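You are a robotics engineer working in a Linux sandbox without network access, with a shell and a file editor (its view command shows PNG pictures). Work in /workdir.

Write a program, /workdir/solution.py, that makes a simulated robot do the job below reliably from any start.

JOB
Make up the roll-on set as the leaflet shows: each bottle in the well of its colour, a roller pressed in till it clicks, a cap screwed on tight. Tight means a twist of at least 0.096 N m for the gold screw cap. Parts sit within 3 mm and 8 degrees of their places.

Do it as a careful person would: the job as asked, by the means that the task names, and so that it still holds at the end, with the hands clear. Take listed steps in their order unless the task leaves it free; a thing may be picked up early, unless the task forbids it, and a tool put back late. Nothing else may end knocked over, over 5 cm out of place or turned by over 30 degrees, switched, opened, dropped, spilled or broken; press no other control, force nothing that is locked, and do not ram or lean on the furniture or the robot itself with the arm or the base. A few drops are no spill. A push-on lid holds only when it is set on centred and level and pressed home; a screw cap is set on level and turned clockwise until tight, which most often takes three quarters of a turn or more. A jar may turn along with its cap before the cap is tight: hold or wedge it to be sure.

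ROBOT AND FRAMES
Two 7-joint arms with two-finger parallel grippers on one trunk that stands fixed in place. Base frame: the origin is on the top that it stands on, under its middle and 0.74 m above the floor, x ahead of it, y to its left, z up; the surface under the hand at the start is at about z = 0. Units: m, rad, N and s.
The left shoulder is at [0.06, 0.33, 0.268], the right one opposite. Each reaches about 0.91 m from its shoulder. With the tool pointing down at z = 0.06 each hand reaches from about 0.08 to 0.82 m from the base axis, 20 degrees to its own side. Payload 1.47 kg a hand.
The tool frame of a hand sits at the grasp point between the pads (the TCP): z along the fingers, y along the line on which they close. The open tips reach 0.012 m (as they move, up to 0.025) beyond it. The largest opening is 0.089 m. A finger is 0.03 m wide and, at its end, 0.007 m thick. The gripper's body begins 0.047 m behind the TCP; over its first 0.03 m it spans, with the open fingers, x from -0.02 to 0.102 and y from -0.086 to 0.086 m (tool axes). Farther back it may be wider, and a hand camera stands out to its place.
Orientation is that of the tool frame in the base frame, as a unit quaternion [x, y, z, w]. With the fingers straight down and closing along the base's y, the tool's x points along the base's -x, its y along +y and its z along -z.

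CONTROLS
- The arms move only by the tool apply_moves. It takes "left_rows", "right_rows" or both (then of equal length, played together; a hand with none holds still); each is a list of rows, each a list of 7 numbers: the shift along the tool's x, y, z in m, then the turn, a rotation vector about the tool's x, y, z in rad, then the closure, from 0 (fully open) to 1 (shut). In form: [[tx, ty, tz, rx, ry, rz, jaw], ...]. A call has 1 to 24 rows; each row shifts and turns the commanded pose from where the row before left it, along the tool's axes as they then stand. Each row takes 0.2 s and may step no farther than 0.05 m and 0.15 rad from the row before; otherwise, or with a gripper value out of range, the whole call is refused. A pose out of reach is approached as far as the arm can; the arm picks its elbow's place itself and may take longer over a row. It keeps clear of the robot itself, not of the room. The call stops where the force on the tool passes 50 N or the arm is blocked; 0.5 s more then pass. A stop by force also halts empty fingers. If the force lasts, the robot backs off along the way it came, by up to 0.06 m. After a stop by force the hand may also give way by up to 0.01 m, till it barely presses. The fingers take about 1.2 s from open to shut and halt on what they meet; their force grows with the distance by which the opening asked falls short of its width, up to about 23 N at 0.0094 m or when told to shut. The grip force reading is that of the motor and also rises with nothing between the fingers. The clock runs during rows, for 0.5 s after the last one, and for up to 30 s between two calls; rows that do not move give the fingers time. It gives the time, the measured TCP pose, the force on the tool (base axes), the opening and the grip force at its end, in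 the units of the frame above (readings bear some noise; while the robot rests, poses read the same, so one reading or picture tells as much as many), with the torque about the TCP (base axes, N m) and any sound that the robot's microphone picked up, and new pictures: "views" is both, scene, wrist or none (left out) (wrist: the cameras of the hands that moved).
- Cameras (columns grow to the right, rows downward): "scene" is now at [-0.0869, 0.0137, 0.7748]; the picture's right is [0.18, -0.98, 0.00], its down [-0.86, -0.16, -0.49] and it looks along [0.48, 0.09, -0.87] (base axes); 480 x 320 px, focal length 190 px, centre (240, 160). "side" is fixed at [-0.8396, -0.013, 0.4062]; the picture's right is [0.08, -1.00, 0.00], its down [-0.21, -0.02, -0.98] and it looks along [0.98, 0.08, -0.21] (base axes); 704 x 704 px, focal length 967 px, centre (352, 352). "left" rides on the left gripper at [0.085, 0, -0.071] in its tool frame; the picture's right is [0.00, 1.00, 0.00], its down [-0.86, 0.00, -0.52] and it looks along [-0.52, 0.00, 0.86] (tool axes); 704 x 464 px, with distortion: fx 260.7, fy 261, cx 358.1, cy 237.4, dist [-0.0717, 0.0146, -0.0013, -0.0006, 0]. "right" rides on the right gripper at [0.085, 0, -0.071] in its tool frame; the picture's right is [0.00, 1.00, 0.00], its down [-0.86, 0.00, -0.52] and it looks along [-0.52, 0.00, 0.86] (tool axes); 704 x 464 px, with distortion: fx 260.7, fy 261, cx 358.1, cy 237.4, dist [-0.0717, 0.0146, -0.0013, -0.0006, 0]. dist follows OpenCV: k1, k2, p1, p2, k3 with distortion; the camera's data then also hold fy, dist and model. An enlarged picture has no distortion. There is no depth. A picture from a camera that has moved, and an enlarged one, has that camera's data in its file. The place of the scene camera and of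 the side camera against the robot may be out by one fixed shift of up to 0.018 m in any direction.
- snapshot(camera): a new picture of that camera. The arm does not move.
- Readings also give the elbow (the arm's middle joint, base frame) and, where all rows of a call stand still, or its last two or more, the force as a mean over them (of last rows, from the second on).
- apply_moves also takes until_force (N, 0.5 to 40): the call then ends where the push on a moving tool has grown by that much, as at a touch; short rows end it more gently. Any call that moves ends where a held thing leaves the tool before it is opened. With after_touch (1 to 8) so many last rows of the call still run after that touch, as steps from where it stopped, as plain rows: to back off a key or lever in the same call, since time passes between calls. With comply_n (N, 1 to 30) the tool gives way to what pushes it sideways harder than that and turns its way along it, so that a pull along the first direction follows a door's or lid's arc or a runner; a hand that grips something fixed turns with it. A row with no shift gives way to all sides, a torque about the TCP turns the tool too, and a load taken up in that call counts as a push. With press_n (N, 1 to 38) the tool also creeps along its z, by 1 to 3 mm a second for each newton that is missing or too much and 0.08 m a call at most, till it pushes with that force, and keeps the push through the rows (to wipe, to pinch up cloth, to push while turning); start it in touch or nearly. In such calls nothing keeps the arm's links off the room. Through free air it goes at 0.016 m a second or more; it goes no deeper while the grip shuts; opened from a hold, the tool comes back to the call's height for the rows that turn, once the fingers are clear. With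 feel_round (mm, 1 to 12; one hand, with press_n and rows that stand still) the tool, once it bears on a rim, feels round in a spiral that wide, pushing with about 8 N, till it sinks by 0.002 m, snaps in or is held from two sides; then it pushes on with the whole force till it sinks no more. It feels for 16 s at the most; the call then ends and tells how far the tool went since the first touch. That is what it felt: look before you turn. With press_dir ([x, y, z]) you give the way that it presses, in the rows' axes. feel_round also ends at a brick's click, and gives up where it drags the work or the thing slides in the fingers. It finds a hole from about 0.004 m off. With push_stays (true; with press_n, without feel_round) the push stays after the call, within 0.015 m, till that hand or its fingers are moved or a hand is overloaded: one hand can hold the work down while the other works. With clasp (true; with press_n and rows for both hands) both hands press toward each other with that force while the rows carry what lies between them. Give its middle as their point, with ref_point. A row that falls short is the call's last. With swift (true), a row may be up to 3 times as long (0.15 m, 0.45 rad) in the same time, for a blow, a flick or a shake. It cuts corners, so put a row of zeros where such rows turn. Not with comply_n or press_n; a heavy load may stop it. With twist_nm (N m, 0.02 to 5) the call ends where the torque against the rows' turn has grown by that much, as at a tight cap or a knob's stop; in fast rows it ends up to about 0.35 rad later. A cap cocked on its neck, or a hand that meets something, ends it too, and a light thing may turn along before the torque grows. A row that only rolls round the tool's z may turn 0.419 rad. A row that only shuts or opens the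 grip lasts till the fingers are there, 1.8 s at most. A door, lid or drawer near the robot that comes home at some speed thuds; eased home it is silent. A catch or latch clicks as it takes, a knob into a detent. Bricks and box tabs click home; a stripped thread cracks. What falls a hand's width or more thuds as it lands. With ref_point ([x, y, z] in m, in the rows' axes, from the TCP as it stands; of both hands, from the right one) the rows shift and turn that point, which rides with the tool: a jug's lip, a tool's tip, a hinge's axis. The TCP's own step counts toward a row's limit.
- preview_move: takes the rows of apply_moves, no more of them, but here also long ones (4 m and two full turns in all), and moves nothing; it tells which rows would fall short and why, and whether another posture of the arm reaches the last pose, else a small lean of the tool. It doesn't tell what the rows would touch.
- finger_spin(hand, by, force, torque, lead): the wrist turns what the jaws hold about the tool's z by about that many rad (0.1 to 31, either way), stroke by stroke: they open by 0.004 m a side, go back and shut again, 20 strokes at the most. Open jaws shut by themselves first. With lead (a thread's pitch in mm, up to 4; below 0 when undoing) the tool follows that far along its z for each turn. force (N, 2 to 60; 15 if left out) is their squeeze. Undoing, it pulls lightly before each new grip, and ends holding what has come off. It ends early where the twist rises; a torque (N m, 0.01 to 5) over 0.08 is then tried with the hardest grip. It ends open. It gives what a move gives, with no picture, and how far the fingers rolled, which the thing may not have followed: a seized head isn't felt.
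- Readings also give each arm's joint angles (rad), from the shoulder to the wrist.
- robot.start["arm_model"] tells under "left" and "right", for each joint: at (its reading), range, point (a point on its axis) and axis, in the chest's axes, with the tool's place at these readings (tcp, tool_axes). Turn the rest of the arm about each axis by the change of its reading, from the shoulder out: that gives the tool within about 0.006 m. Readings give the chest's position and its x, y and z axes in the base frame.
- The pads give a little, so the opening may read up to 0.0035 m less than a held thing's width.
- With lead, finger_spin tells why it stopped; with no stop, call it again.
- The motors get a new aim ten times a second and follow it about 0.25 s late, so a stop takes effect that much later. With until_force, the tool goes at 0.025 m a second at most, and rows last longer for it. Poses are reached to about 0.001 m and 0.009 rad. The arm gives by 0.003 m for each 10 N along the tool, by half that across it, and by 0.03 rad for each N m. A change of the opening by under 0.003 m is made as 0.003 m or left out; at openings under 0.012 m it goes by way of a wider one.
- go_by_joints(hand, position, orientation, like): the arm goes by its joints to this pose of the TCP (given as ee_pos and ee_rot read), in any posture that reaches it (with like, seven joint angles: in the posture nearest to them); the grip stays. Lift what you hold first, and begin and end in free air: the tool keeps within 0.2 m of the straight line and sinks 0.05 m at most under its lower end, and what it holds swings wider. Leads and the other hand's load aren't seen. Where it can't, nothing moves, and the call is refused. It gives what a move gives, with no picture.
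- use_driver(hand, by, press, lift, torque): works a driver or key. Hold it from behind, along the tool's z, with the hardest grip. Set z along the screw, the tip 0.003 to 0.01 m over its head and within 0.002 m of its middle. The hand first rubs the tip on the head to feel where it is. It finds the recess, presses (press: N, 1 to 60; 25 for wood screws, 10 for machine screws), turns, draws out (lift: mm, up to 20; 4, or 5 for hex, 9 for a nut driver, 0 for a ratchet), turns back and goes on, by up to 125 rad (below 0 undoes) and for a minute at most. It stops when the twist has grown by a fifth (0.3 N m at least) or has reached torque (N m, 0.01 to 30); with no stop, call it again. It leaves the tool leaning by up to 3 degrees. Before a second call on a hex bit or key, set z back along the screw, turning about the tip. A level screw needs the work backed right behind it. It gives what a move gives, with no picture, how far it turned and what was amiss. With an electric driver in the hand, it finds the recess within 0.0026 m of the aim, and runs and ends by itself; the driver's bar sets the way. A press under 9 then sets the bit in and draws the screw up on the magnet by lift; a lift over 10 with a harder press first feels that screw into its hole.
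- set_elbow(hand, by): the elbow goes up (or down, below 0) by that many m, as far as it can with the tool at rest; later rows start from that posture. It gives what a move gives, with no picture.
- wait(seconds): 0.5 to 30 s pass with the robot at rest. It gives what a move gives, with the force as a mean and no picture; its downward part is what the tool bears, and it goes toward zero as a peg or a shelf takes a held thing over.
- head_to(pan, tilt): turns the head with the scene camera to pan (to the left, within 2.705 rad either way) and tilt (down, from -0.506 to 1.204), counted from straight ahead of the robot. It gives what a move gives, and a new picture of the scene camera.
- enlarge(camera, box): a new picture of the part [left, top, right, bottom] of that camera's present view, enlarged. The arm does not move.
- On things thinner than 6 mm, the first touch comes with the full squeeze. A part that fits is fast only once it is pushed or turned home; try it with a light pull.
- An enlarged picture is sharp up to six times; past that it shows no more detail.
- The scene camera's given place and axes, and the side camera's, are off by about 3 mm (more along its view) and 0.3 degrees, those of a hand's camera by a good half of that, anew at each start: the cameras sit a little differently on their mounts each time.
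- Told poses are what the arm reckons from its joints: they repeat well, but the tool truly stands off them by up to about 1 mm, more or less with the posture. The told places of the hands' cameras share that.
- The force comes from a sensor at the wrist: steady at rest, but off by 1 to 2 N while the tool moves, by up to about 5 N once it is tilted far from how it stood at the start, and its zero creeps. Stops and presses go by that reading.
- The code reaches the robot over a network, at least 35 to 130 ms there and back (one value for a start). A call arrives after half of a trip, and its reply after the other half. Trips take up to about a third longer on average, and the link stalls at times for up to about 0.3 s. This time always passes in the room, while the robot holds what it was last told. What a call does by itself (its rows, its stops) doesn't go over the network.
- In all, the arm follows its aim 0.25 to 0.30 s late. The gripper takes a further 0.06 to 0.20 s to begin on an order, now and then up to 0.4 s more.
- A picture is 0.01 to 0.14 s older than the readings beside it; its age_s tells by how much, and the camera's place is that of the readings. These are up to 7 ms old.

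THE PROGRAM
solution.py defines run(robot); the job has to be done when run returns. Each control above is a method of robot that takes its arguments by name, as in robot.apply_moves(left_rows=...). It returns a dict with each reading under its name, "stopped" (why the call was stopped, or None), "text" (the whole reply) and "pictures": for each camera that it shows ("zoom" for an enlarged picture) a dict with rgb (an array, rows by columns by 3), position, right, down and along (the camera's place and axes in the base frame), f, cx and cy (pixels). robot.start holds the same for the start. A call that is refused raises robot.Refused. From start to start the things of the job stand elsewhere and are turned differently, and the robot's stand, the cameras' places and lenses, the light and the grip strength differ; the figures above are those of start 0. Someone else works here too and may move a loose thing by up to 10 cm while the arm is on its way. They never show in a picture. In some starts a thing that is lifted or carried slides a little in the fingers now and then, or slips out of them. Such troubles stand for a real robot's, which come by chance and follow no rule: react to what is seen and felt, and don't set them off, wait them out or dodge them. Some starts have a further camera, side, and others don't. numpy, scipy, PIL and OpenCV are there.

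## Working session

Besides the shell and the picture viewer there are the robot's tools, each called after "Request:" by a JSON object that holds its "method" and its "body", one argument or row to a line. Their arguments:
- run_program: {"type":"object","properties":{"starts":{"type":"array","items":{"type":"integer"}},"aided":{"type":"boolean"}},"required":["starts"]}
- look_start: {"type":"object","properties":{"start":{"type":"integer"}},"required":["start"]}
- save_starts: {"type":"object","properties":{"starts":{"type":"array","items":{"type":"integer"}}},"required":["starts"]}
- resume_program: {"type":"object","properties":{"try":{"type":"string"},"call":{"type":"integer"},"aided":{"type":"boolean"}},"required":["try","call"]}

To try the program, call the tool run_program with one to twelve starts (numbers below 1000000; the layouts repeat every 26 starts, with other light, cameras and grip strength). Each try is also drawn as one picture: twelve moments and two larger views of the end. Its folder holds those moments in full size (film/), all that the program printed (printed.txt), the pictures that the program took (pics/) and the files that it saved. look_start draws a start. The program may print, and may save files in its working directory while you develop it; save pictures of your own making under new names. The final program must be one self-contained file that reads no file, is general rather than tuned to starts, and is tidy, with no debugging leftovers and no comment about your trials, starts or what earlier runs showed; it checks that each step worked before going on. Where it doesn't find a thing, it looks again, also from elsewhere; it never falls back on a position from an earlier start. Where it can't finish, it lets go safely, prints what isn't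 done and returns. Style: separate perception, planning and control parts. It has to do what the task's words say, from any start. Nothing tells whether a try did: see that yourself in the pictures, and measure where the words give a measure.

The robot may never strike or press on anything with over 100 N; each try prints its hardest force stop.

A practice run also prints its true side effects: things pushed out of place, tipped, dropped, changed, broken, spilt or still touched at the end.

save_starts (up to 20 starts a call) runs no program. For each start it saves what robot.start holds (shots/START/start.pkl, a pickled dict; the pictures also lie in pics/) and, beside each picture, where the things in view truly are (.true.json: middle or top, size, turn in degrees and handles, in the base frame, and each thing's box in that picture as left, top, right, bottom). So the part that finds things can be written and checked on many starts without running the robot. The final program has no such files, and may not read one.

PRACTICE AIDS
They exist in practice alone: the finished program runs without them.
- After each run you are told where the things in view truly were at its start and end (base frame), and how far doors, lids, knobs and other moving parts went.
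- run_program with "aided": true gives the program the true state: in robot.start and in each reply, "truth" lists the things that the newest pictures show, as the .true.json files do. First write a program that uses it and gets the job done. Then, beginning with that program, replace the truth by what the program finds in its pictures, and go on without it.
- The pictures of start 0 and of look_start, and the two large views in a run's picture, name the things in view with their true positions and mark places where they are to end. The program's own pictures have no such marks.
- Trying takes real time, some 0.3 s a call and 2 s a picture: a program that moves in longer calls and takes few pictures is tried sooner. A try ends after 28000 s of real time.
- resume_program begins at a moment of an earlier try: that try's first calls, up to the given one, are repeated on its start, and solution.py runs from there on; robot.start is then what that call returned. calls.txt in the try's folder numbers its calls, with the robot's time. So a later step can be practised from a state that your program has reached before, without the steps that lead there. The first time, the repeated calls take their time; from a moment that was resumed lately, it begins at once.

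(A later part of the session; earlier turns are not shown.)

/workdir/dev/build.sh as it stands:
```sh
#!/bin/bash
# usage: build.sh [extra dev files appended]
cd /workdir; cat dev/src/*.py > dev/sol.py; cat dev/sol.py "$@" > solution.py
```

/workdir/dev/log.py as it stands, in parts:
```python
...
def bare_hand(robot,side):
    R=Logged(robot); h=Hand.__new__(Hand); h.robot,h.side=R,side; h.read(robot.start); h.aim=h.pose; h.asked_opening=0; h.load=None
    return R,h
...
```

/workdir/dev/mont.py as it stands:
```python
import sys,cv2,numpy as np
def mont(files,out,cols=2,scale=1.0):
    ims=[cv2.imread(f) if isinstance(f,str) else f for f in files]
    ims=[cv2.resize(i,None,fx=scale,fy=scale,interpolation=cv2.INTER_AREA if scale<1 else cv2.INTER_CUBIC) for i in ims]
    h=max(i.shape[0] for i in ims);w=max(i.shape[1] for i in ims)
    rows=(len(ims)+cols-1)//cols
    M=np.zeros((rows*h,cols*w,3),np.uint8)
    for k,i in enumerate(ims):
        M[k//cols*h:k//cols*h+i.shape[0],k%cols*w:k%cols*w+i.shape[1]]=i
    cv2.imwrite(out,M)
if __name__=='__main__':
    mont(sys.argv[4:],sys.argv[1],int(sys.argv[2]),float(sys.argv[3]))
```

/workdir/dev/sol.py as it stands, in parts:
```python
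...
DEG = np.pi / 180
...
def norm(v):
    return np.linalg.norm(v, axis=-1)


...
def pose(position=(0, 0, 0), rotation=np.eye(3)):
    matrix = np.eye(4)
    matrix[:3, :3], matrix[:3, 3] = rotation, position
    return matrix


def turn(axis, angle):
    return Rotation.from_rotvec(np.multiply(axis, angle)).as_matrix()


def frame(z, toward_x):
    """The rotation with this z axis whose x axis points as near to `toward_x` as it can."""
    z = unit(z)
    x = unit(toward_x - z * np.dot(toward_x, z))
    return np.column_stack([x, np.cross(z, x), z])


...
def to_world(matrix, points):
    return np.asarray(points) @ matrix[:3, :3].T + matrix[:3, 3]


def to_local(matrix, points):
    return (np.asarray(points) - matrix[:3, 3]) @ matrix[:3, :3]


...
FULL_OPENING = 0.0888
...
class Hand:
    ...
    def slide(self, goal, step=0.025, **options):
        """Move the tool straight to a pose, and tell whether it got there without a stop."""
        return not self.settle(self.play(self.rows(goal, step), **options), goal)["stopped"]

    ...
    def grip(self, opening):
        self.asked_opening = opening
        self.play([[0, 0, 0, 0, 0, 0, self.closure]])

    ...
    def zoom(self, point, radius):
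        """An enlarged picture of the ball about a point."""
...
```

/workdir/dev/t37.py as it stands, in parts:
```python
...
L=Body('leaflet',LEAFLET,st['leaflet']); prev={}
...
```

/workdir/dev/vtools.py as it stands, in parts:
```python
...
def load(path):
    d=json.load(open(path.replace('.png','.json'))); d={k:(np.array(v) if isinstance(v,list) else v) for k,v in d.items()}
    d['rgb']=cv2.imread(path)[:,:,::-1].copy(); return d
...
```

```bash
cd /workdir; grep -c "(4, -193)" runs/039_start63/solution.py; cat dev/t37.py; grep refused runs/039_start67/events.txt | sed -E 's/^#([0-9]+) t[0-9]+ r[0-9]+/\1/' | uniq -c | cut -c1-220; grep HEAD runs/039_start67/events.txt | cut -c1-60 | tail -5; awk '$1>=563 && $1<=580' runs/039_start67/trace.txt | sed -E "s/'like': \[[^]]*\]//" | cut -c1-200
```

```text
1
from data import *
import re,ast
d='/workdir/runs/'+sys.argv[1]; lo,hi=int(sys.argv[2]),int(sys.argv[3]); thr=float(sys.argv[4])
ck=sorted(glob.glob(d+'/ckpt_*.pkl'),key=lambda f:int(f.split('_')[-1][:-4])); st=pickle.load(open(ck[0],'rb'))
A={s:Arm(st['start']['arm_model'][s],np.array(st['start']['chest position'])) for s in OTHER}
L=Body('leaflet',LEAFLET,st['leaflet']); prev={}
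for l in open(d+'/trace.txt'):
    w=l.split(); n=int(w[0]); s=w[3]; r=l.split('->')[1]; g=re.findall(r'\[[^\]]*\]',r); q=np.array(ast.literal_eval(g[1])); op=float(r.split(']')[3].split()[0])
    qs=np.linspace(prev.get(s,q),q,25); prev[s]=q
    if not lo<=n<=hi: continue
    T,links=A[s].forward(qs); H=hand_spheres(op,True); c=placed(T,H)
    dh=L.distance(c)-H[:,3]; dl=L.distance(links)-Arm.LINK_RADII
    if min(dh.min(),dl.min())<thr*MM: print(n,w[2],s,'hand %.1f'%(dh.min()*1e3),(H[dh.min(0).argmin()]*1e3).round(),'at',dh.min(1).argmin(),'links %.1f'%(dl.min()*1e3),dl.min(0).argmin())
      1 127   refused go_by_joints it found no way there; nothing moved
      3 157   refused go_by_joints it found no way there; nothing moved
     10 247   refused go_by_joints it found no way there; nothing moved
      1 249   refused go_by_joints it found no way there; nothing moved
      1 411   refused go_by_joints it found no way there; nothing moved
      9 456   refused go_by_joints it found no way there; nothing moved
      1 457   refused go_by_joints it found no way there; nothing moved
      1 570   refused go_by_joints it found no way there; nothing moved
      1 571   refused go_by_joints it found no way there; nothing moved
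      3 572   refused go_by_joints it found no way there; nothing moved
      1 573   refused go_by_joints it found no way there; nothing moved
     18 574   refused go_by_joints it found no way there; nothing moved
     18 575   refused go_by_joints it found no way there; nothing moved
      1 615   refused go_by_joints it found no way there; nothing moved
      1 616   refused go_by_joints it found no way there; nothing moved
      1 617   refused go_by_joints it found no way there; nothing moved
      1 618   refused go_by_joints it found no way there; nothing moved
      1 619   refused go_by_joints it found no way there; nothing moved
      2 620   refused go_by_joints it found no way there; nothing moved
      1 621   refused go_by_joints it found no way there; nothing moved
      1 622   refused go_by_joints it found no way there; nothing moved
      1 623   refused go_by_joints it found no way there; nothing moved
      1 624   refused go_by_joints it found no way there; nothing moved
      2 625   refused go_by_joints it found no way there; nothing moved
      1 626   refused go_by_joints it found no way there; nothing moved
      2 627   refused go_by_joints it found no way there; nothing moved
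      1 628   refused go_by_joints it found no way there; nothing moved
      1 629   refused go_by_joints it found no way there; nothing moved
      1 663   refused go_by_joints it found no way there; nothing moved
      2 768   refused go_by_joints it found no way there; nothing moved
      1 772   refused go_by_joints it found no way there; nothing moved
      1 774   refused go_by_joints it found no way there; nothing moved
#106 t160 r264   HEAD [-1.497, 1.108]
564 1100.6 apply_moves right {'right_rows': [0.0, 0.0, 0.0, 0.0, 0.0, 0.0, 1, 0.57]} -> [0.2685, -0.0782, 0.3199] [0.834, -0.522, 0.033, 2.262, 0.019, 1.398, 1.641] [0.4, -0.4, 0.3] 0.0368 
565 1113.7 go_by_joints right {'position': [0.316, -0.285, 0.33], } -> [0.3161, -0.2851, 0.3301] [0.625, -0.799, -0.29, 2.372, -0.202, 1.548, -2.89] [0.6, 0.0, 0.1] 0.0368 
566 1137.4 apply_moves right {'right_rows': [0.0, 0.0, 0.0, 0.0, 0.0, 0.0, 1, 0.57]} -> [0.3162, -0.2852, 0.3302] [0.625, -0.799, -0.29, 2.37, -0.202, 1.548, -2.889] [0.4, -0.1, 0.0] 0.0368 
567 1163.1 apply_moves right {'right_rows': [0.0, 0.0, 0.0, 0.0, 0.0, 0.0, 1, 0.57]} -> [0.3162, -0.2852, 0.3302] [0.625, -0.799, -0.29, 2.37, -0.202, 1.548, -2.889] [0.5, 0.0, -0.1] 0.0368 
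568 1176.5 go_by_joints right {'position': [0.311, -0.036, 0.52], } -> [0.3111, -0.0356, 0.5195] [1.225, -0.983, -0.379, 2.47, -2.77, 0.031, 0.859] [1.1, -0.2, 0.4] 0.0368 
569 1178.9 go_by_joints right {'position': [-0.109, -0.097, 0.507], } -> [-0.1093, -0.0972, 0.5072] [1.203, -1.159, 0.271, 2.203, -2.435, -0.927, 1.114] [0.6, -0.6, 0.6] 0.0368 
570 1180.7 go_by_joints right {'position': [-0.115, -0.209, 0.139], } -> [-0.1144, -0.2095, 0.1384] [1.18, -0.52, 0.99, 2.602, -2.562, -0.96, 1.204] [0.2, 0.0, 0.2] 0.0368 
571 1182.0 go_by_joints right {'position': [-0.056, -0.179, 0.132], } -> [-0.0557, -0.1788, 0.1325] [0.935, -0.586, 0.918, 2.681, -2.557, -0.956, 1.403] [0.1, -0.4, 0.0] 0.0368 
572 1183.0 go_by_joints right {'position': [-0.026, -0.172, 0.129], } -> [-0.026, -0.1718, 0.1293] [0.775, -0.653, 0.899, 2.73, -2.522, -0.972, 1.459] [0.3, -0.1, 0.1] 0.0368 
573 1184.0 go_by_joints right {'position': [-0.019, -0.171, 0.128], } -> [-0.0191, -0.1712, 0.128] [0.723, -0.681, 0.901, 2.744, -2.503, -0.983, 1.456] [0.3, 0.0, 0.1] 0.0368 
574 1206.1 apply_moves right {'right_rows': [0.0, 0.0, 0.0, 0.0, 0.0, 0.0, 1, 0.57]} -> [-0.019, -0.1712, 0.128] [0.723, -0.681, 0.901, 2.744, -2.503, -0.983, 1.456] [0.4, -0.1, 0.2] 0.0368 
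575 1250.7 apply_moves right {'right_rows': [0.0, 0.0, 0.0, 0.0, 0.0, 0.0, 1, 0.57]} -> [-0.019, -0.1712, 0.128] [0.723, -0.681, 0.901, 2.744, -2.503, -0.983, 1.456] [0.4, 0.0, 0.2] 0.0368 
576 1310.2 apply_moves right {'right_rows': [0.0, 0.0, 0.0, 0.0, 0.0, 0.0, 1, 1.0]} -> [-0.019, -0.1712, 0.128] [0.723, -0.681, 0.901, 2.744, -2.503, -0.983, 1.456] [0.3, 0.0, -0.1] 0.0 
577 1311.7 go_by_joints right {'position': [0.015, -0.144, 0.116], } -> [0.0157, -0.1441, 0.1165] [0.84, -0.208, 0.353, 2.724, -2.595, -0.829, 0.766] [0.1, 0.0, -0.2] 0.0 
579 1312.9 apply_moves right {'right_rows': [0.0008, 0.0002, 0.0404, 0.0087, -0.0027, -0.0152, 2, 1.0]} -> [0.0007, -0.1438, 0.0781] [0.862, -0.077, 0.394, 2.756, -2.545, -0.668, 0.723] [0.0, 0.0, -0.
580 1315.1 apply_moves right {'right_rows': [0.0, -0.0, 0.04, 0.0, 0.0, 0.0, 2, 1.0], 'until_force': 3} -> [-0.0124, -0.144, 0.041] [0.874, 0.066, 0.412, 2.786, -2.468, -0.501, 0.642] [0.2, -0.2, -0.1
```

```bash
cd /workdir/dev; python3 t37.py 039_start63 274 280 12;  python3 t37.py 039_start63 389 397 12; grep -A16 "== start 11" ../layouts.txt | grep "roller\|leaflet\|board"; python3 - <<'EOF'
from data import *
for c in (272,311,349,388):
    st=pickle.load(open('/workdir/runs/039_start63/ckpt_%d.pkl'%c,'rb')); L=st['leaflet']; print(c,to_world(L,(0,-0.0965,0)),np.arctan2(L[1,0],L[0,0])/DEG-180,[ (to_local(L,p[1][:3,3])*1e3).round(1) for p in st['loose'] if p[0]=='pale'])
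EOF
python3 - <<'EOF'
import glob,json,numpy as np
for f in sorted(glob.glob('/workdir/runs/039_start63/pics/*zoom.json')):
    d=json.load(open(f)); d=d.get('camera',d)
    if np.linalg.norm(np.array(d['position'])-(0.42,0.09,0.01))<0.22: print(f[-13:-5],end=' ')
EOF
```

```text
278 apply_moves right hand 9.0 [  0.  44. -55.  13.] at 24 links 59.9 9
279 apply_moves right hand 7.3 [  0.  44. -55.  13.] at 24 links 58.1 9
280 apply_moves right hand 7.3 [  0.  44. -55.  13.] at 0 links 58.1 9
393 apply_moves right hand 5.1 [  0.  44. -55.  13.] at 24 links 55.9 9
394 apply_moves right hand 10.3 [  0.  39. -55.  13.] at 0 links 55.9 9
395 apply_moves right hand 10.3 [  0.  39. -55.  13.] at 0 links 55.9 9
   roll-on board          [0.339, 0.134, 0.011] [0.72, 0.15, 0.021] -135.0 0 
   roll-on set leaflet    [0.51, -0.018, 0.133] [0.42, 0.193, 0.265] -132.0 0 
   roller ball insert     [0.139, -0.104, 0.017] [0.018, 0.018, 0.024] 120.0 100 
   roller ball insert     [0.354, 0.238, 0.017] [0.018, 0.018, 0.024] 63.0 100 
   roller ball insert     [0.42, 0.09, 0.008] [0.018, 0.018, 0.024] 166.0 100 
   roller ball insert     [0.445, 0.297, 0.024] [0.018, 0.018, 0.024] -135.0 0 
272 [ 0.5119 -0.021   0.    ] -132.0934601742504 [array([20.7, 46.1,  8.7])]
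311 [ 0.5131 -0.0208  0.    ] -132.06145957335588 [array([19.6, 46.8,  8.7])]
349 [ 0.5139 -0.0219  0.    ] -132.2001323132754 [array([19.7, 48.3,  8.7])]
388 [ 0.5144 -0.0231  0.    ] -132.37468725273496 [array([19.8, 49.5,  8.7])]
142_zoom 321_zoom 361_zoom 401_zoom 441_zoom 607_zoom 
```

```bash
cd /workdir/dev; cat > e14.py <<'EOF'
def run(robot):
    R,h=bare_hand(robot,'left'); out=[]
    h.asked_opening=FULL_OPENING; h.slide(pose((0.33,0.19,0.40),frame(-Z,-X)))
    cam=robot.start['pictures']['side']; A=np.column_stack([cam['right'],cam['down'],cam['along']])
    def shot():
        l=(to_world(h.pose,(0,0,-0.06))-cam['position'])@A; c=np.array([cam['cx'],cam['cy']])+cam['f']*l[:2]/l[2]
        p=robot.enlarge(camera='side',box=np.r_[c-95,c+95].round().astype(int).tolist())['pictures']['zoom']; out.append((p,h.pose,h.opening))
    for op in (FULL_OPENING,0.066,0.044,0.022,0):
        h.grip(op); shot()
    h.slide(h.aim@pose(rotation=turn(Z,1.57))); shot()
    pickle.dump(out,open('shots.pkl','wb'))
EOF
./build.sh dev/log.py dev/e14.py
```

```text
(no output)
```

Request:
{"method": "run_program", "body": {
  "starts": [0]
}}

```text
start 0: the program ran to its end; ended at 12 s after 13 calls; force stops 0; side effects: none; picture: runs/046_start0/film.png
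truly, at the start (base frame, m): purple roll-on bottle middle [0.515, 0.125, 0.014], turned -111.0 degrees; blue roll-on bottle middle [0.506, 0.377, 0.042], turned -155.0 degrees; green roll-on bottle middle [0.197, -0.107, 0.042], turned 68.0 degrees; red roll-on bottle middle [0.392, 0.03, 0.014], turned 139.0 degrees; roller ball insert middle [0.55, 0.215, 0.008], turned 30.0 degrees; roller ball insert middle [0.393, 0.312, 0.009], turned -177.0 degrees; roller ball insert middle [0.317, -0.034, 0.009], turned -140.0 degrees; roller ball insert middle [0.168, -0.159, 0.008], turned -6.0 degrees; gold screw cap middle [0.587, 0.378, 0.022], turned 45.0 degrees; gold screw cap middle [0.603, 0.307, 0.022], turned -43.0 degrees; gold screw cap middle [0.139, 0.074, 0.016], turned 107.0 degrees; gold screw cap middle [0.114, -0.066, 0.022], turned -118.0 degrees; roll-on set leaflet middle [0.556, -0.018, 0.133], turned -134.0 degrees; marble oil stand middle [0.339, 0.134, 0.024], turned -135.0 degrees; roll-on board middle [0.339, 0.134, 0.011], turned -135.0 degrees
truly, at the end (base frame, m): purple roll-on bottle middle [0.515, 0.125, 0.014], turned -111.0 degrees; blue roll-on bottle middle [0.506, 0.377, 0.042], turned -155.0 degrees; green roll-on bottle middle [0.197, -0.107, 0.042], turned 68.0 degrees; red roll-on bottle middle [0.392, 0.03, 0.014], turned 139.0 degrees; roller ball insert middle [0.55, 0.215, 0.008], turned 30.0 degrees; roller ball insert middle [0.393, 0.312, 0.009], turned -177.0 degrees; roller ball insert middle [0.317, -0.034, 0.009], turned -140.0 degrees; roller ball insert middle [0.168, -0.159, 0.008], turned -6.0 degrees; gold screw cap middle [0.587, 0.378, 0.022], turned 45.0 degrees; gold screw cap middle [0.603, 0.307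, 0.022], turned -43.0 degrees; gold screw cap middle [0.139, 0.074, 0.016], turned 107.0 degrees; gold screw cap middle [0.114, -0.066, 0.022], turned -118.0 degrees; roll-on set leaflet middle [0.556, -0.018, 0.133], turned -134.0 degrees; marble oil stand middle [0.339, 0.134, 0.024], turned -135.0 degrees; roll-on board middle [0.339, 0.134, 0.011], turned -135.0 degrees
```

```bash
cd /workdir; ls; ls dev dev/src; wc -l dev/src/*.py; cat dev/build.sh
```

```text
dev
layouts.txt
pics
runs
shots
solution.py
start0
dev:
build.sh
data.py
e1.py
e10.py
e11.py
e12.py
e13.py
e14.py
e2.py
e3.py
e4.py
e5.py
e6.py
e7.py
e8.py
e9.py
ev.sh
fits.pkl
full.py
g1.py
held.py
kin0.py
log.py
m1.png
m2.png
mont.py
near.pkl
shapefit.py
sol.py
src
src_ctx5
src_ctx7a
sub.py
t1.py
t10.py
t11.py
t12.py
t13.py
t14.py
t15.py
t16.out
t16.py
t17.py
t18.py
t19.py
t2.py
t20.py
t21.py
t22.py
t23.py
t24.py
t25.py
t26.py
t27.py
t28.py
t29.py
t3.py
t30.py
t31.py
t32.py
t33.py
t34.py
t35.py
t36.py
t37.py
t38.py
t4.py
t40.py
t41.py
t5.py
t6.py
t7.py
t8.py
t9.py
topview.py
tr.sh
vtools.py
worlds.pkl
worlds_old.pkl
xlib.py

dev/src:
10_geometry.py
20_models.py
30_view.py
32_find.py
34_parts.py
36_scene.py
40_arm.py
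50_plan.py
60_control.py
70_job.py
75_fit.py
   146 dev/src/10_geometry.py
   111 dev/src/20_models.py
   229 dev/src/30_view.py
    68 dev/src/32_find.py
   190 dev/src/34_parts.py
    37 dev/src/36_scene.py
   271 dev/src/40_arm.py
   344 dev/src/50_plan.py
   229 dev/src/60_control.py
   271 dev/src/70_job.py
   173 dev/src/75_fit.py
  2069 total
#!/bin/bash
# usage: build.sh [extra dev files appended]
cd /workdir; cat dev/src/*.py > dev/sol.py; cat dev/sol.py "$@" > solution.py
```

```bash
cd /workdir; cat dev/src/10_geometry.py dev/src/20_models.py
```

```text
"""Make up the roll-on set: bottles into their wells, rollers pressed in, caps screwed tight.

The file has five parts:
  GEOMETRY    poses, convex solids and the shapes of the things
  PERCEPTION  finding things in pictures by colour and outline
  PLANNING    arm kinematics, clearances, paths, grasps and hand-to-hand passes
  CONTROL     the robot's calls
  JOB         the leaflet's steps, each with its checks and its ways to recover

Lengths are in metres; poses are 4 x 4 matrices in the base frame.
"""
import contextlib
import functools
import itertools
from dataclasses import dataclass, field, replace

import cv2
import numpy as np
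from scipy.spatial import ConvexHull
from scipy.spatial.transform import Rotation

# ======================================================================================
# GEOMETRY
# ======================================================================================

MM = 1e-3
DEG = np.pi / 180
X, Y, Z = np.eye(3)


def norm(v):
    return np.linalg.norm(v, axis=-1)


def unit(v):
    v = np.asarray(v, float)
    return v / np.maximum(norm(v), 1e-12)[..., None]


def pose(position=(0, 0, 0), rotation=np.eye(3)):
    matrix = np.eye(4)
    matrix[:3, :3], matrix[:3, 3] = rotation, position
    return matrix


def turn(axis, angle):
    return Rotation.from_rotvec(np.multiply(axis, angle)).as_matrix()


def frame(z, toward_x):
    """The rotation with this z axis whose x axis points as near to `toward_x` as it can."""
    z = unit(z)
    x = unit(toward_x - z * np.dot(toward_x, z))
    return np.column_stack([x, np.cross(z, x), z])


def heading(angle):
    return np.array([np.cos(angle), np.sin(angle), 0.0])


def inverse(matrix):
    return pose(-matrix[:3, :3].T @ matrix[:3, 3], matrix[:3, :3].T)


def to_world(matrix, points):
    return np.asarray(points) @ matrix[:3, :3].T + matrix[:3, 3]


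def to_local(matrix, points):
    return (np.asarray(points) - matrix[:3, 3]) @ matrix[:3, :3]


def shifted(matrix, offset):
    return pose(matrix[:3, 3] + offset, matrix[:3, :3])


def angle_between(a, b):
    return np.arccos(np.clip(np.dot(unit(a), unit(b)), -1, 1))


def rotation_between(a, b):
    """The rotation vector, in the axes of pose `a`, that turns it like pose `b`."""
    return Rotation.from_matrix(a[:3, :3].T @ b[:3, :3]).as_rotvec()


def between(a, b, share):
    position = a[:3, 3] + share * (b[:3, 3] - a[:3, 3])
    return pose(position, a[:3, :3] @ turn(rotation_between(a, b), share))


class Solid:
    """A rigid shape: a union of convex pieces, each given by its corner points."""

    def __init__(self, *pieces):
        hulls = [ConvexHull(piece) for piece in pieces]
        self.pieces = [hull.points[hull.vertices] for hull in hulls]
        self.planes = [np.unique(hull.equations.round(6), axis=0) for hull in hulls]
        self.corners = np.vstack(self.pieces)
        self.low, self.high = self.corners.min(0), self.corners.max(0)

    def distance(self, points):
        """Signed distance of points from the solid; far out, that from its bounding box."""
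        beyond = np.maximum(self.low - points, points - self.high)
        distance = norm(np.maximum(beyond, 0)) + np.minimum(beyond.max(-1), 0)
        near = distance < 0.4 * (self.high - self.low).max()
        if near.any() and (len(self.planes) > 1 or len(self.planes[0]) > 6):
            by_piece = [(points[near] @ p[:, :3].T + p[:, 3]).max(-1) for p in self.planes]
            distance[near] = np.maximum(distance[near], np.min(by_piece, axis=0))
        return distance


@dataclass(eq=False)
class Body:
    """A solid at a pose."""
    name: str
    solid: Solid
    pose: np.ndarray

    @property
    def centre(self):
        return self.pose[:3, 3]

    @property
    def axis(self):
        return self.pose[:3, 2]

    def distance(self, points):
        return self.solid.distance(to_local(self.pose, points))


def block(x, y, z):
    """Corners of a box that spans these ranges, given in mm."""
    return np.array(list(itertools.product(x, y, z)), float) * MM


def lathe(*profile, sides=32):
    """Corners of a body turned about z from (radius, height) pairs, given in mm."""
    angles = np.arange(sides) * 2 * np.pi / sides
    return np.array([(r * np.cos(a), r * np.sin(a), z) for r, z in profile for a in angles]) * MM


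def square(*profile):
    """Corners of a square body from (half width, height) pairs, given in mm."""
    return np.vstack([block((-h, h), (-h, h), (z,)) for h, z in profile])


# --- The parts. Each has its origin at its middle and its z axis toward its top. ---

BOTTLE = Solid(square((14.1, -33), (14.1, 18.2), (11.8, 21.3)), lathe((9.2, 21), (9.2, 32.5), (8.7, 33)))
ROLLER_SHELL = Solid(lathe((4.6, -12), (5.65, -10.3), (5.65, -3)), lathe((9, -3), (9, -1.4)),
                     lathe((7.1, -1.4), (7.1, 7), (6, 8.1)))
ROLLER = Solid(*ROLLER_SHELL.pieces, lathe(*[(5 * np.cos(a), 7 + 5 * np.sin(a)) for a in np.linspace(0.2, 1.5, 5)]))
FLANGE_UNDERSIDE = -3 * MM
CAP = Solid(lathe((12.5, -16), (13, -15.5), (13, 15.2), (12.2, 16)))


@dataclass(frozen=True, eq=False)
class Kind:
    """A kind of part.

    `shell` is the portion that shows its colour, and `rests` are the tilts at which it can lie or stand.
    The hand that fits it holds it from the top down to the height `upper`; a hand that passes it on
    holds it from the bottom up to `lower`. `widths` are those of its upper, lower and widest portion.
    """
    name: str
    solid: Solid
    shell: Solid
    rests: tuple
    round: bool
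    upper: float
    lower: float
    widths: tuple

    @property
    def length(self):
        return 2 * self.solid.high[2]


BOTTLES = Kind("bottle", BOTTLE, BOTTLE, (0, 90 * DEG), False, 2 * MM, -3 * MM, (0.028, 0.028, 0.028))
ROLLERS = Kind("roller", ROLLER, ROLLER_SHELL, (0, 100.5 * DEG, 180 * DEG), True, -1 * MM, -4.3 * MM, (0.014, 0.011, 0.018))
CAPS = Kind("cap", CAP, CAP, (0, 90 * DEG, 180 * DEG), True, -1 * MM, -4.5 * MM, (0.026, 0.026, 0.026))
OIL_COLOURS = ("red", "green", "blue", "purple")
KIND_OF_COLOUR = {**dict.fromkeys(OIL_COLOURS, BOTTLES), "pale": ROLLERS, "gold": CAPS}


class Part(Body):
    """A part of the set. Its colour tells its kind; `flat` says that it rests on a level surface."""

    def __init__(self, colour, at, flat=False):
        self.colour, self.kind, self.flat = colour, KIND_OF_COLOUR[colour], flat
        super().__init__(f"{colour} {self.kind.name}", self.kind.solid, at)


# --- The board, in its own frame: origin on the table, x along the wells, y to the front. ---

BOARD_TOP = 0.009
RACK_TOP = 0.021
STAND_TOP = 0.039
WELL_PITCH = 0.064
WELL_FLOOR = 0.019
ROLLER_HOME = 0.036
CAP_LOOSE = 0.044
CAP_HOME = 0.038
THREAD_PITCH = 0.003
WELL_OFFSETS = WELL_PITCH * np.array([-1.5, -0.5, 0.5, 1.5])
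WELL_FRAME = Solid(square((22.75, -0.05), (22.75, 0.05)))
FURNITURE = {
    "table": Solid(block((-600, 605), (-400, 445), (-100, 0))),
    "board": Solid(block((-360, 360), (-75, 75), (-20, 9))),
    "stand": Solid(block((-135, 135), (-38, 38), (0, 39))),
    "near rack": Solid(block((-270, -170), (23, 57), (0, 21))),
    "far rack": Solid(block((170, 270), (23, 57), (0, 21))),
    "back wall": Solid(block((-2000, 2000), (-600, -345), (-100, 2000))),
    "shelf": Solid(block((-1000, 600), (-400, -110), (730, 1200))),
    "shelf brackets": Solid(block((-1000, 600), (-400, -290), (650, 1200))),
    "headroom": Solid(block((-2000, 2000), (-2000, 2000), (760, 1200))),
    "chair": Solid(block((-1100, -620), (-400, -280), (-700, 230))),
    "end wall": Solid(block((602, 800), (-2000, 2000), (-100, 2000))),
}

# --- The leaflet on its easel: origin at the middle of its foot, y to the front. ---

LEAFLET_FOOT = Solid(np.vstack([block((-210, 210), (0,), (0, 2)), block((-210, 210), (-57,), (100,))]))
LEAFLET = Solid(np.vstack([block((-210, 210), (4, -193), (0, 2)), block((-210, 210), (-148, -152), (265,))]))
UNSEEN = Solid(block((150, 1500), (-1500, 1500), (-100, 268)))

# --- The robot's own fixed parts; the mast turns with the head. ---

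MAST = Solid(lathe((50, 0), (50, 47), (43, 90), sides=12), block((-100, 70), (-31, 31), (88, 118)),
             np.vstack([block((-19, 19), (-19, 19), (110,)), block((-145, -100), (-22, 22), (760,))]))
ARM_FOOT = Solid(lathe((65, 0), (65, 10), sides=12), lathe((50, 0), (50, 160), (62, 230), (62, 330), sides=12))
ARM_GUARD = Solid(lathe((69, 0), (69, 160), sides=24) + 0.016 * X)  # the robot keeps its hands out of this

# --- The gripper, in the tool frame. ---

FULL_OPENING = 0.0888
FINGER_HALF_WIDTH = 0.015
CAMERA_MOUNT = pose((0.085, 0, -0.071), frame([-0.5177, 0, 0.8556], Y))


def tip_reach(opening):
    """How far the fingertips stand beyond the TCP: the fingers swing on links."""
    return np.sqrt(0.0535 ** 2 - ((opening - 0.0179) / 2) ** 2) - 0.028


def finger_plate(inner, outer, half_width, end):
    """Corners of a finger's plate with its rounded end, in mm from the pad's face and from the tip."""
    arc = [(half_width - 3.4 * (1 - np.cos(a)), end - 3.4 * (1 - np.sin(a))) for a in np.linspace(0, np.pi / 2, 5)]
    return np.array([(side * x, y, z) for x, z in arc + [(half_width, -36)] for side in (-1, 1) for y in (inner, outer)]) * MM


def fingers(opening):
    """The two fingers at this opening: pad, plate and backing bar of each."""
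    one = [finger_plate(0.3, 2.5, 14.55, -1.6), finger_plate(2.5, 7.55, 15, 0), block((-7, 7), (7.55, 14.5), (-45, -9.2))]
    return Solid(*[(piece + (0, opening / 2, tip_reach(opening))) * (1, side, 1) for side in (-1, 1) for piece in one])
```

```bash
cd /workdir; cat dev/src/40_arm.py
```

```text
# ======================================================================================
# PLANNING
# ======================================================================================

def about(axis, angles):
    """Rotations about y (axis 1) or z (axis 2), one for each angle."""
    angles = np.asarray(angles, float)
    i, j = (axis + 1) % 3, (axis + 2) % 3
    matrices = np.zeros(angles.shape + (3, 3))
    matrices[..., axis, axis] = 1
    matrices[..., i, i] = matrices[..., j, j] = np.cos(angles)
    matrices[..., j, i] = np.sin(angles)
    matrices[..., i, j] = -np.sin(angles)
    return matrices


def wrapped(angles):
    return (angles + np.pi) % (2 * np.pi) - np.pi


class Arm:
    """Kinematics of one arm, whose joints turn about z, y, z, y, z, y, z when it stands upright."""

    LIMIT_MARGIN = np.array([0.2, 0.2, 0.2, 0.07, 0.2, 0.15, 0.12])
    LINK_RADII = np.array([0.095, 0.06, 0.065, 0.082, 0.06, 0.052, 0.052, 0.058, 0.048, 0.042])

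    def __init__(self, model, chest):
        points, axes = np.array(model["point"]) + chest, unit(model["axis"])
        upright, tool = np.eye(4), pose(np.array(model["tcp"]) + chest, np.array(model["tool_axes"]).T)
        joints, self.signs = [], np.ones(7)
        for i, reading in enumerate(model["at"]):
            point, axis = to_world(upright, points[i]), upright[:3, :3] @ axes[i]
            joints.append(point)
            self.signs[i] = np.sign(axis[2 - i % 2])
            back = turn(axis, -reading)
            upright = pose(point - back @ point, back) @ upright
        tool = upright @ tool
        self.shoulder = joints[1]
        self.upper, self.fore, self.last = joints[3] - joints[1], joints[5] - joints[3], tool[:3, 3] - joints[5]
        self.tool_axes = np.round(tool[:3, :3])
        self.low = np.array(model["range"])[:, 0] + self.LIMIT_MARGIN
        self.high = np.array(model["range"])[:, 1] - self.LIMIT_MARGIN
        self.foot = Body("arm foot", ARM_FOOT, pose(self.shoulder * (1, 1, 0)))
        self.guard = Body("arm guard", ARM_GUARD, self.foot.pose)

    def forward(self, postures):
        """Tool poses, and the centres of the spheres that cover the links, for joint angles."""
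        q = np.atleast_2d(postures) * self.signs
        upper = about(2, q[:, 0]) @ about(1, q[:, 1]) @ about(2, q[:, 2])
        fore = upper @ about(1, q[:, 3])
        last = fore @ about(2, q[:, 4]) @ about(1, q[:, 5])
        elbow = self.shoulder + upper @ self.upper
        wrist = elbow + fore @ self.fore
        tools = np.tile(np.eye(4), (len(q), 1, 1))
        tools[:, :3, :3] = last @ about(2, q[:, 6]) @ self.tool_axes
        tools[:, :3, 3] = wrist + last @ self.last
        links = [self.shoulder + upper @ (self.upper * share) for share in ((0, 0, 0), (0, 0, 0.38), (0.4, 0, 0.68))]
        links += [elbow] + [wrist - fore @ (self.fore * (0, 0, share)) for share in (0.72, 0.48, 0.24, 0)]
        links += [wrist + last @ (self.last * share) for share in ((0.9, 0, 0.03), (1, 0, 0.26))]
        return tools, np.stack(links, axis=1)

    def tool(self, posture):
        return self.forward(posture)[0][0]

    def postures(self, tool, step=0.04):
        """All postures that reach a tool pose, sampled along the last joint's range."""
        q7 = np.arange(-np.pi, np.pi, step)
        last = tool[:3, :3] @ self.tool_axes.T @ about(2, -q7)
        span = tool[:3, 3] - last @ self.last - self.shoulder
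        lengths = norm(self.upper), norm(self.fore)
        bend = (norm(span) ** 2 - lengths[0] ** 2 - lengths[1] ** 2) / (2 * lengths[0] * lengths[1])
        straight = np.arctan2(self.upper[0], self.upper[2]) - np.arctan2(self.fore[0], self.fore[2])
        q4 = straight + np.arccos(np.clip(bend, -1, 1))
        in_fore = about(1, -q4) @ self.upper + self.fore
        in_last = np.einsum("nji,nj->ni", last, span)
        lean = in_fore[:, 2] / np.hypot(in_last[:, 0], in_last[:, 2])
        solvable = (np.abs(bend) < 0.97) & (np.abs(lean) < 1)
        found = []
        for wrist_side in (-1, 1):
            q6 = wrapped(wrist_side * np.arccos(np.clip(lean, -1, 1)) - np.arctan2(in_last[:, 0], in_last[:, 2]))
            turned = np.einsum("nij,nj->ni", about(1, q6), in_last)
            q5 = np.arctan2(in_fore[:, 1], in_fore[:, 0]) - np.arctan2(turned[:, 1], turned[:, 0])
            upper = last @ about(1, -q6) @ about(2, -q5) @ about(1, -q4)
            for side in (-1, 1):
                q1 = np.arctan2(side * upper[:, 1, 2], side * upper[:, 0, 2])
                q2 = side * np.arccos(np.clip(upper[:, 2, 2], -1, 1))
                q3 = np.arctan2(side * upper[:, 2, 1], -side * upper[:, 2, 0])
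                found.append(np.column_stack([q1, q2, q3, q4, wrapped(q5), q6, q7])[solvable])
        found = np.vstack(found) * self.signs
        return found[((found > self.low) & (found < self.high)).all(1)]

    def follow(self, posture, tool):
        """The posture that the arm slides into when its tool moves a short way to this pose."""
        posture = np.array(posture, float)
        for _ in range(6):
            tools = self.forward(np.vstack([posture, posture + 1e-4 * np.eye(7)]))[0]
            turns = Rotation.from_matrix(tool[:3, :3] @ tools[:, :3, :3].transpose(0, 2, 1)).as_rotvec()
            misses = np.hstack([tool[:3, 3] - tools[:, :3, 3], 0.3 * turns])
            slope = (misses[0] - misses[1:]).T / 1e-4
            posture += slope.T @ np.linalg.solve(slope @ slope.T + 1e-4 * np.eye(6), misses[0])
        in_range = (posture > self.low - 0.7 * self.LIMIT_MARGIN) & (posture < self.high + 0.7 * self.LIMIT_MARGIN)
        return posture if in_range.all() and norm(misses[0]) < MM else None


ARM_BERTH = 0.03
SELF_BERTH = 0.018
ELBOW_LIMIT = -0.105


def awkwardness(postures):
    """How far postures are from the plain one with the elbow up and the wrist unturned."""
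    q = np.abs(postures)
    return 0.8 * q[..., 2] ** 2 + 0.12 * q[..., 4] ** 2 + 0.3 * np.maximum(q[..., 1] - 0.9, 0) ** 2


def travel(start, postures):
    """A measure of the time and the sweep that it takes to go from one posture to others."""
    change = np.abs(postures - start)
    return 0.4 * change.max(-1) + 0.12 * change[..., :6].sum(-1)


def hand_spheres(opening, fine=False):
    """Spheres (x, y, z, radius) that cover the gripper; `fine` gives the fingers as surface points."""
    half, tip = opening / 2 / MM, tip_reach(opening) / MM
    spheres = [(0, y, z, r) for y in (-28, 0, 28) for z, r in ((-68, 25), (-95, 30))]
    spheres += [(0, -12, -132, 38), (0, 12, -132, 38), (-38, 0, -86, 22), (-38, 0, -105, 22),
                (87, 0, -73, 21), (62, 0, -98, 13)]
    finger = [(0, half + 11, tip - 45, 15), (0, half + 26, tip - 62, 13), (0, half + 33, tip - 80, 13)]
    if fine:
        finger += [(x, half + y, tip - z, 0) for x in np.linspace(-15, 15, 7) for y in (0, 7.5)
                   for z in ((0 if abs(x) < 15 else 2), 6, 12, 19, 27, 36)]
        finger += [(x, half + 10.5, tip - z, 4.5) for x in (-3.5, 3.5) for z in (12, 18, 25, 32)]
    else:
        finger += [(x, half + 4, tip - z, 10) for x in (-8, 8) for z in (7, 24)]
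    spheres += [(x, side * y, z, r) for x, y, z, r in finger for side in (-1, 1)]
    return np.array(spheres) * MM


def cover(body):
    """Spheres (x, y, z, radius) that cover a part."""
    radius, half_length = norm(body.solid.corners[:, :2]).max(), body.solid.high[2]
    heights = np.linspace(-1, 1, 3) * (half_length - 0.6 * radius)
    return np.column_stack([to_world(body.pose, np.outer(heights, Z)), np.full(3, 1.1 * radius)])


def placed(tools, spheres):
    """Centres of the tool's spheres for each tool pose."""
    return spheres[:, :3] @ tools[:, :3, :3].transpose(0, 2, 1) + tools[:, None, :3, 3]


def gaps_to(bodies, centres, radii, horizon=0.06):
    """For each row of spheres, its least distance from the bodies, up to the horizon."""
    gaps = np.full(len(centres), horizon)
    if not len(centres):
        return gaps
    low, high = centres.min((0, 1)), centres.max((0, 1))
    middle, extent = (low + high)[None] / 2, norm(high - low) / 2 + np.max(radii) + horizon
    for body in bodies:
        if body.distance(middle)[0] < extent:
            gaps = np.minimum(gaps, (body.distance(centres) - radii).min(-1))
    return gaps


def gaps_between(centres, radii, others, other_radii):
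    """For each row of spheres, its least distance from the other spheres."""
    squared = (centres ** 2).sum(-1)[..., None] + (others ** 2).sum(-1)[..., None, :]
    distances = np.sqrt(np.maximum(squared - 2 * centres @ np.swapaxes(others, -1, -2), 0))
    return (distances - radii[:, None] - other_radii).min((1, 2))


class Space:
    """The room that one arm has, with the things about it and the other arm at rest."""

    def __init__(self, arm, spheres, bodies, robot_bodies, other):
        self.arm, self.spheres, self.bodies, self.robot_bodies, self.other = arm, spheres, bodies, robot_bodies, other

    def occupied(self, posture, wide=0.0):
        """Centres and radii of the spheres that cover the arm and its hand, with a `wide` berth round the links."""
        tools, links = self.arm.forward(posture)
        return np.vstack([links[0], placed(tools, self.spheres)[0]]), np.r_[Arm.LINK_RADII + wide, self.spheres[:, 3]]

    def gaps(self, postures, with_hand=True, sliding=False):
        """The clearance of each posture; without the hand, only the hand's to the robot counts.

        The arm goes by its joints only with a wide berth to the robot's own parts; it may slide closer.
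        """
        tools, links = self.arm.forward(postures)
        hand, hand_radii, link_radii = placed(tools, self.spheres), self.spheres[:, 3], Arm.LINK_RADII
        outer, outer_radii = np.hstack([links[:, 6:], hand]), np.r_[link_radii[6:], hand_radii]
        berth = 0 if sliding else SELF_BERTH
        gaps = [gaps_to(self.bodies, links[:, 2:], link_radii[2:]),
                gaps_to([self.arm.foot] if sliding else self.robot_bodies, outer, outer_radii, 0.08) - berth,
                gaps_between(hand, hand_radii, links[:, :6], link_radii[:6]) - berth,
                gaps_between(links, link_radii, *self.other),
                links[:, 3, 0] - ELBOW_LIMIT]
        if with_hand:
            gaps += [gaps_to(self.bodies, hand, hand_radii), gaps_between(hand, hand_radii, *self.other)]
        return np.min(gaps, axis=0)

    def best_posture(self, tool, start, margin=0.012, then=()):
        """The cheapest clear posture for a tool pose from which the tool can go on straight to `then`."""
        postures = self.arm.postures(tool)
        if not len(postures):
            return None, np.inf
        costs = awkwardness(postures) + travel(start, postures)
        order = np.argsort(costs)[:160]
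        postures, gaps = postures[order], self.gaps(postures[order], with_hand=False)
        costs = np.where(gaps > margin, costs[order] + 30 * np.maximum(0.04 - gaps, 0), np.inf)
        for i in np.argsort(costs)[:24:4]:
            if np.isfinite(costs[i]) and all(self.leads_to(postures[i], goal, margin) for goal in then):
                return postures[i], costs[i]
        return None, np.inf

    def leads_to(self, posture, tool, margin):
        end = self.arm.follow(posture, tool)
        return end is not None and self.gaps(end, with_hand=False, sliding=True)[0] > margin / 2

    def advance(self, a, b, margin):
        """The farthest posture on the even way from a to b that is reached clear of things, or None.

        Both a and b count as clear; where one of them has less room than the margin, the way may too.
        """
        postures = np.linspace(a, b, int(np.abs(b - a).max() / 0.03) + 3)
        tips, gaps = self.arm.forward(postures)[0][:, :3, 3], self.gaps(postures)
        leaving, arriving = (np.minimum(gaps[end] + 0.1 * norm(tips - tips[end]), margin) for end in (0, -1))
        if (gaps >= np.minimum(leaving, arriving) - 0.002).all():
            return b
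        good = np.flatnonzero(np.cumprod(gaps >= leaving - 0.002) * (gaps >= leaving))
        return postures[good[-2]] if len(good) > 4 else None

    def grow(self, tree, target, margin):
        """Add to a tree of ways the one that comes nearest to a posture, and return it."""
        way = tree[np.argmin(travel(np.array([way[-1] for way in tree]), target))]
        end = self.advance(way[-1], target, margin)
        if end is not None:
            tree.append(way + [end])
            return tree[-1]
        return None

    def path(self, start, goal, margin, seed=0):
        """Postures to pass on the way to the goal, found by growing a tree from each end; or None."""
        random, trees = np.random.default_rng(seed), ([[start]], [[goal]])
        raised = (self.arm.follow(q, shifted(self.arm.tool(q), rise * Z)) for rise in (0.05, 0.12) for q in (start, goal))
        drawn = (np.clip(start + random.random(7) * (goal - start) + random.normal(0, 0.25 + i / 500, 7), self.arm.low, self.arm.high)
                 for i in range(500))
        for i, target in enumerate(itertools.chain([goal], raised, drawn)):
            if i and (target is None or self.gaps(target)[0] < margin):
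                continue
            first = (i + 1) % 2 if i else 0
            way = self.grow(trees[first], target, margin)
            other = way and self.grow(trees[1 - first], way[-1], margin)
            if other and other[-1] is way[-1]:
                return self.smoothed((way + other[-2::-1])[::1 - 2 * first], margin)
        return None

    def smoothed(self, postures, margin):
        kept, i = [], 0
        while i < len(postures) - 1:
            j = next(j for j in range(len(postures) - 1, i, -1)
                     if j == i + 1 or self.advance(postures[i], postures[j], margin) is postures[j])
            kept += self.legs(postures[i], postures[j])
            i = j
        return kept

    def legs(self, a, b):
        """The even way from a to b, cut so that the tool keeps near the straight line in each leg."""
        tips = self.arm.forward(np.linspace(a, b, 13))[0][:, :3, 3]
        bulge, sag = norm(tips - np.linspace(tips[0], tips[-1], 13)).max(), tips[[0, -1], 2].min() - tips[:, 2].min()
        return [b] if bulge < 0.15 and sag < 0.035 else self.legs(a, (a + b) / 2) + self.legs((a + b) / 2, b)
```

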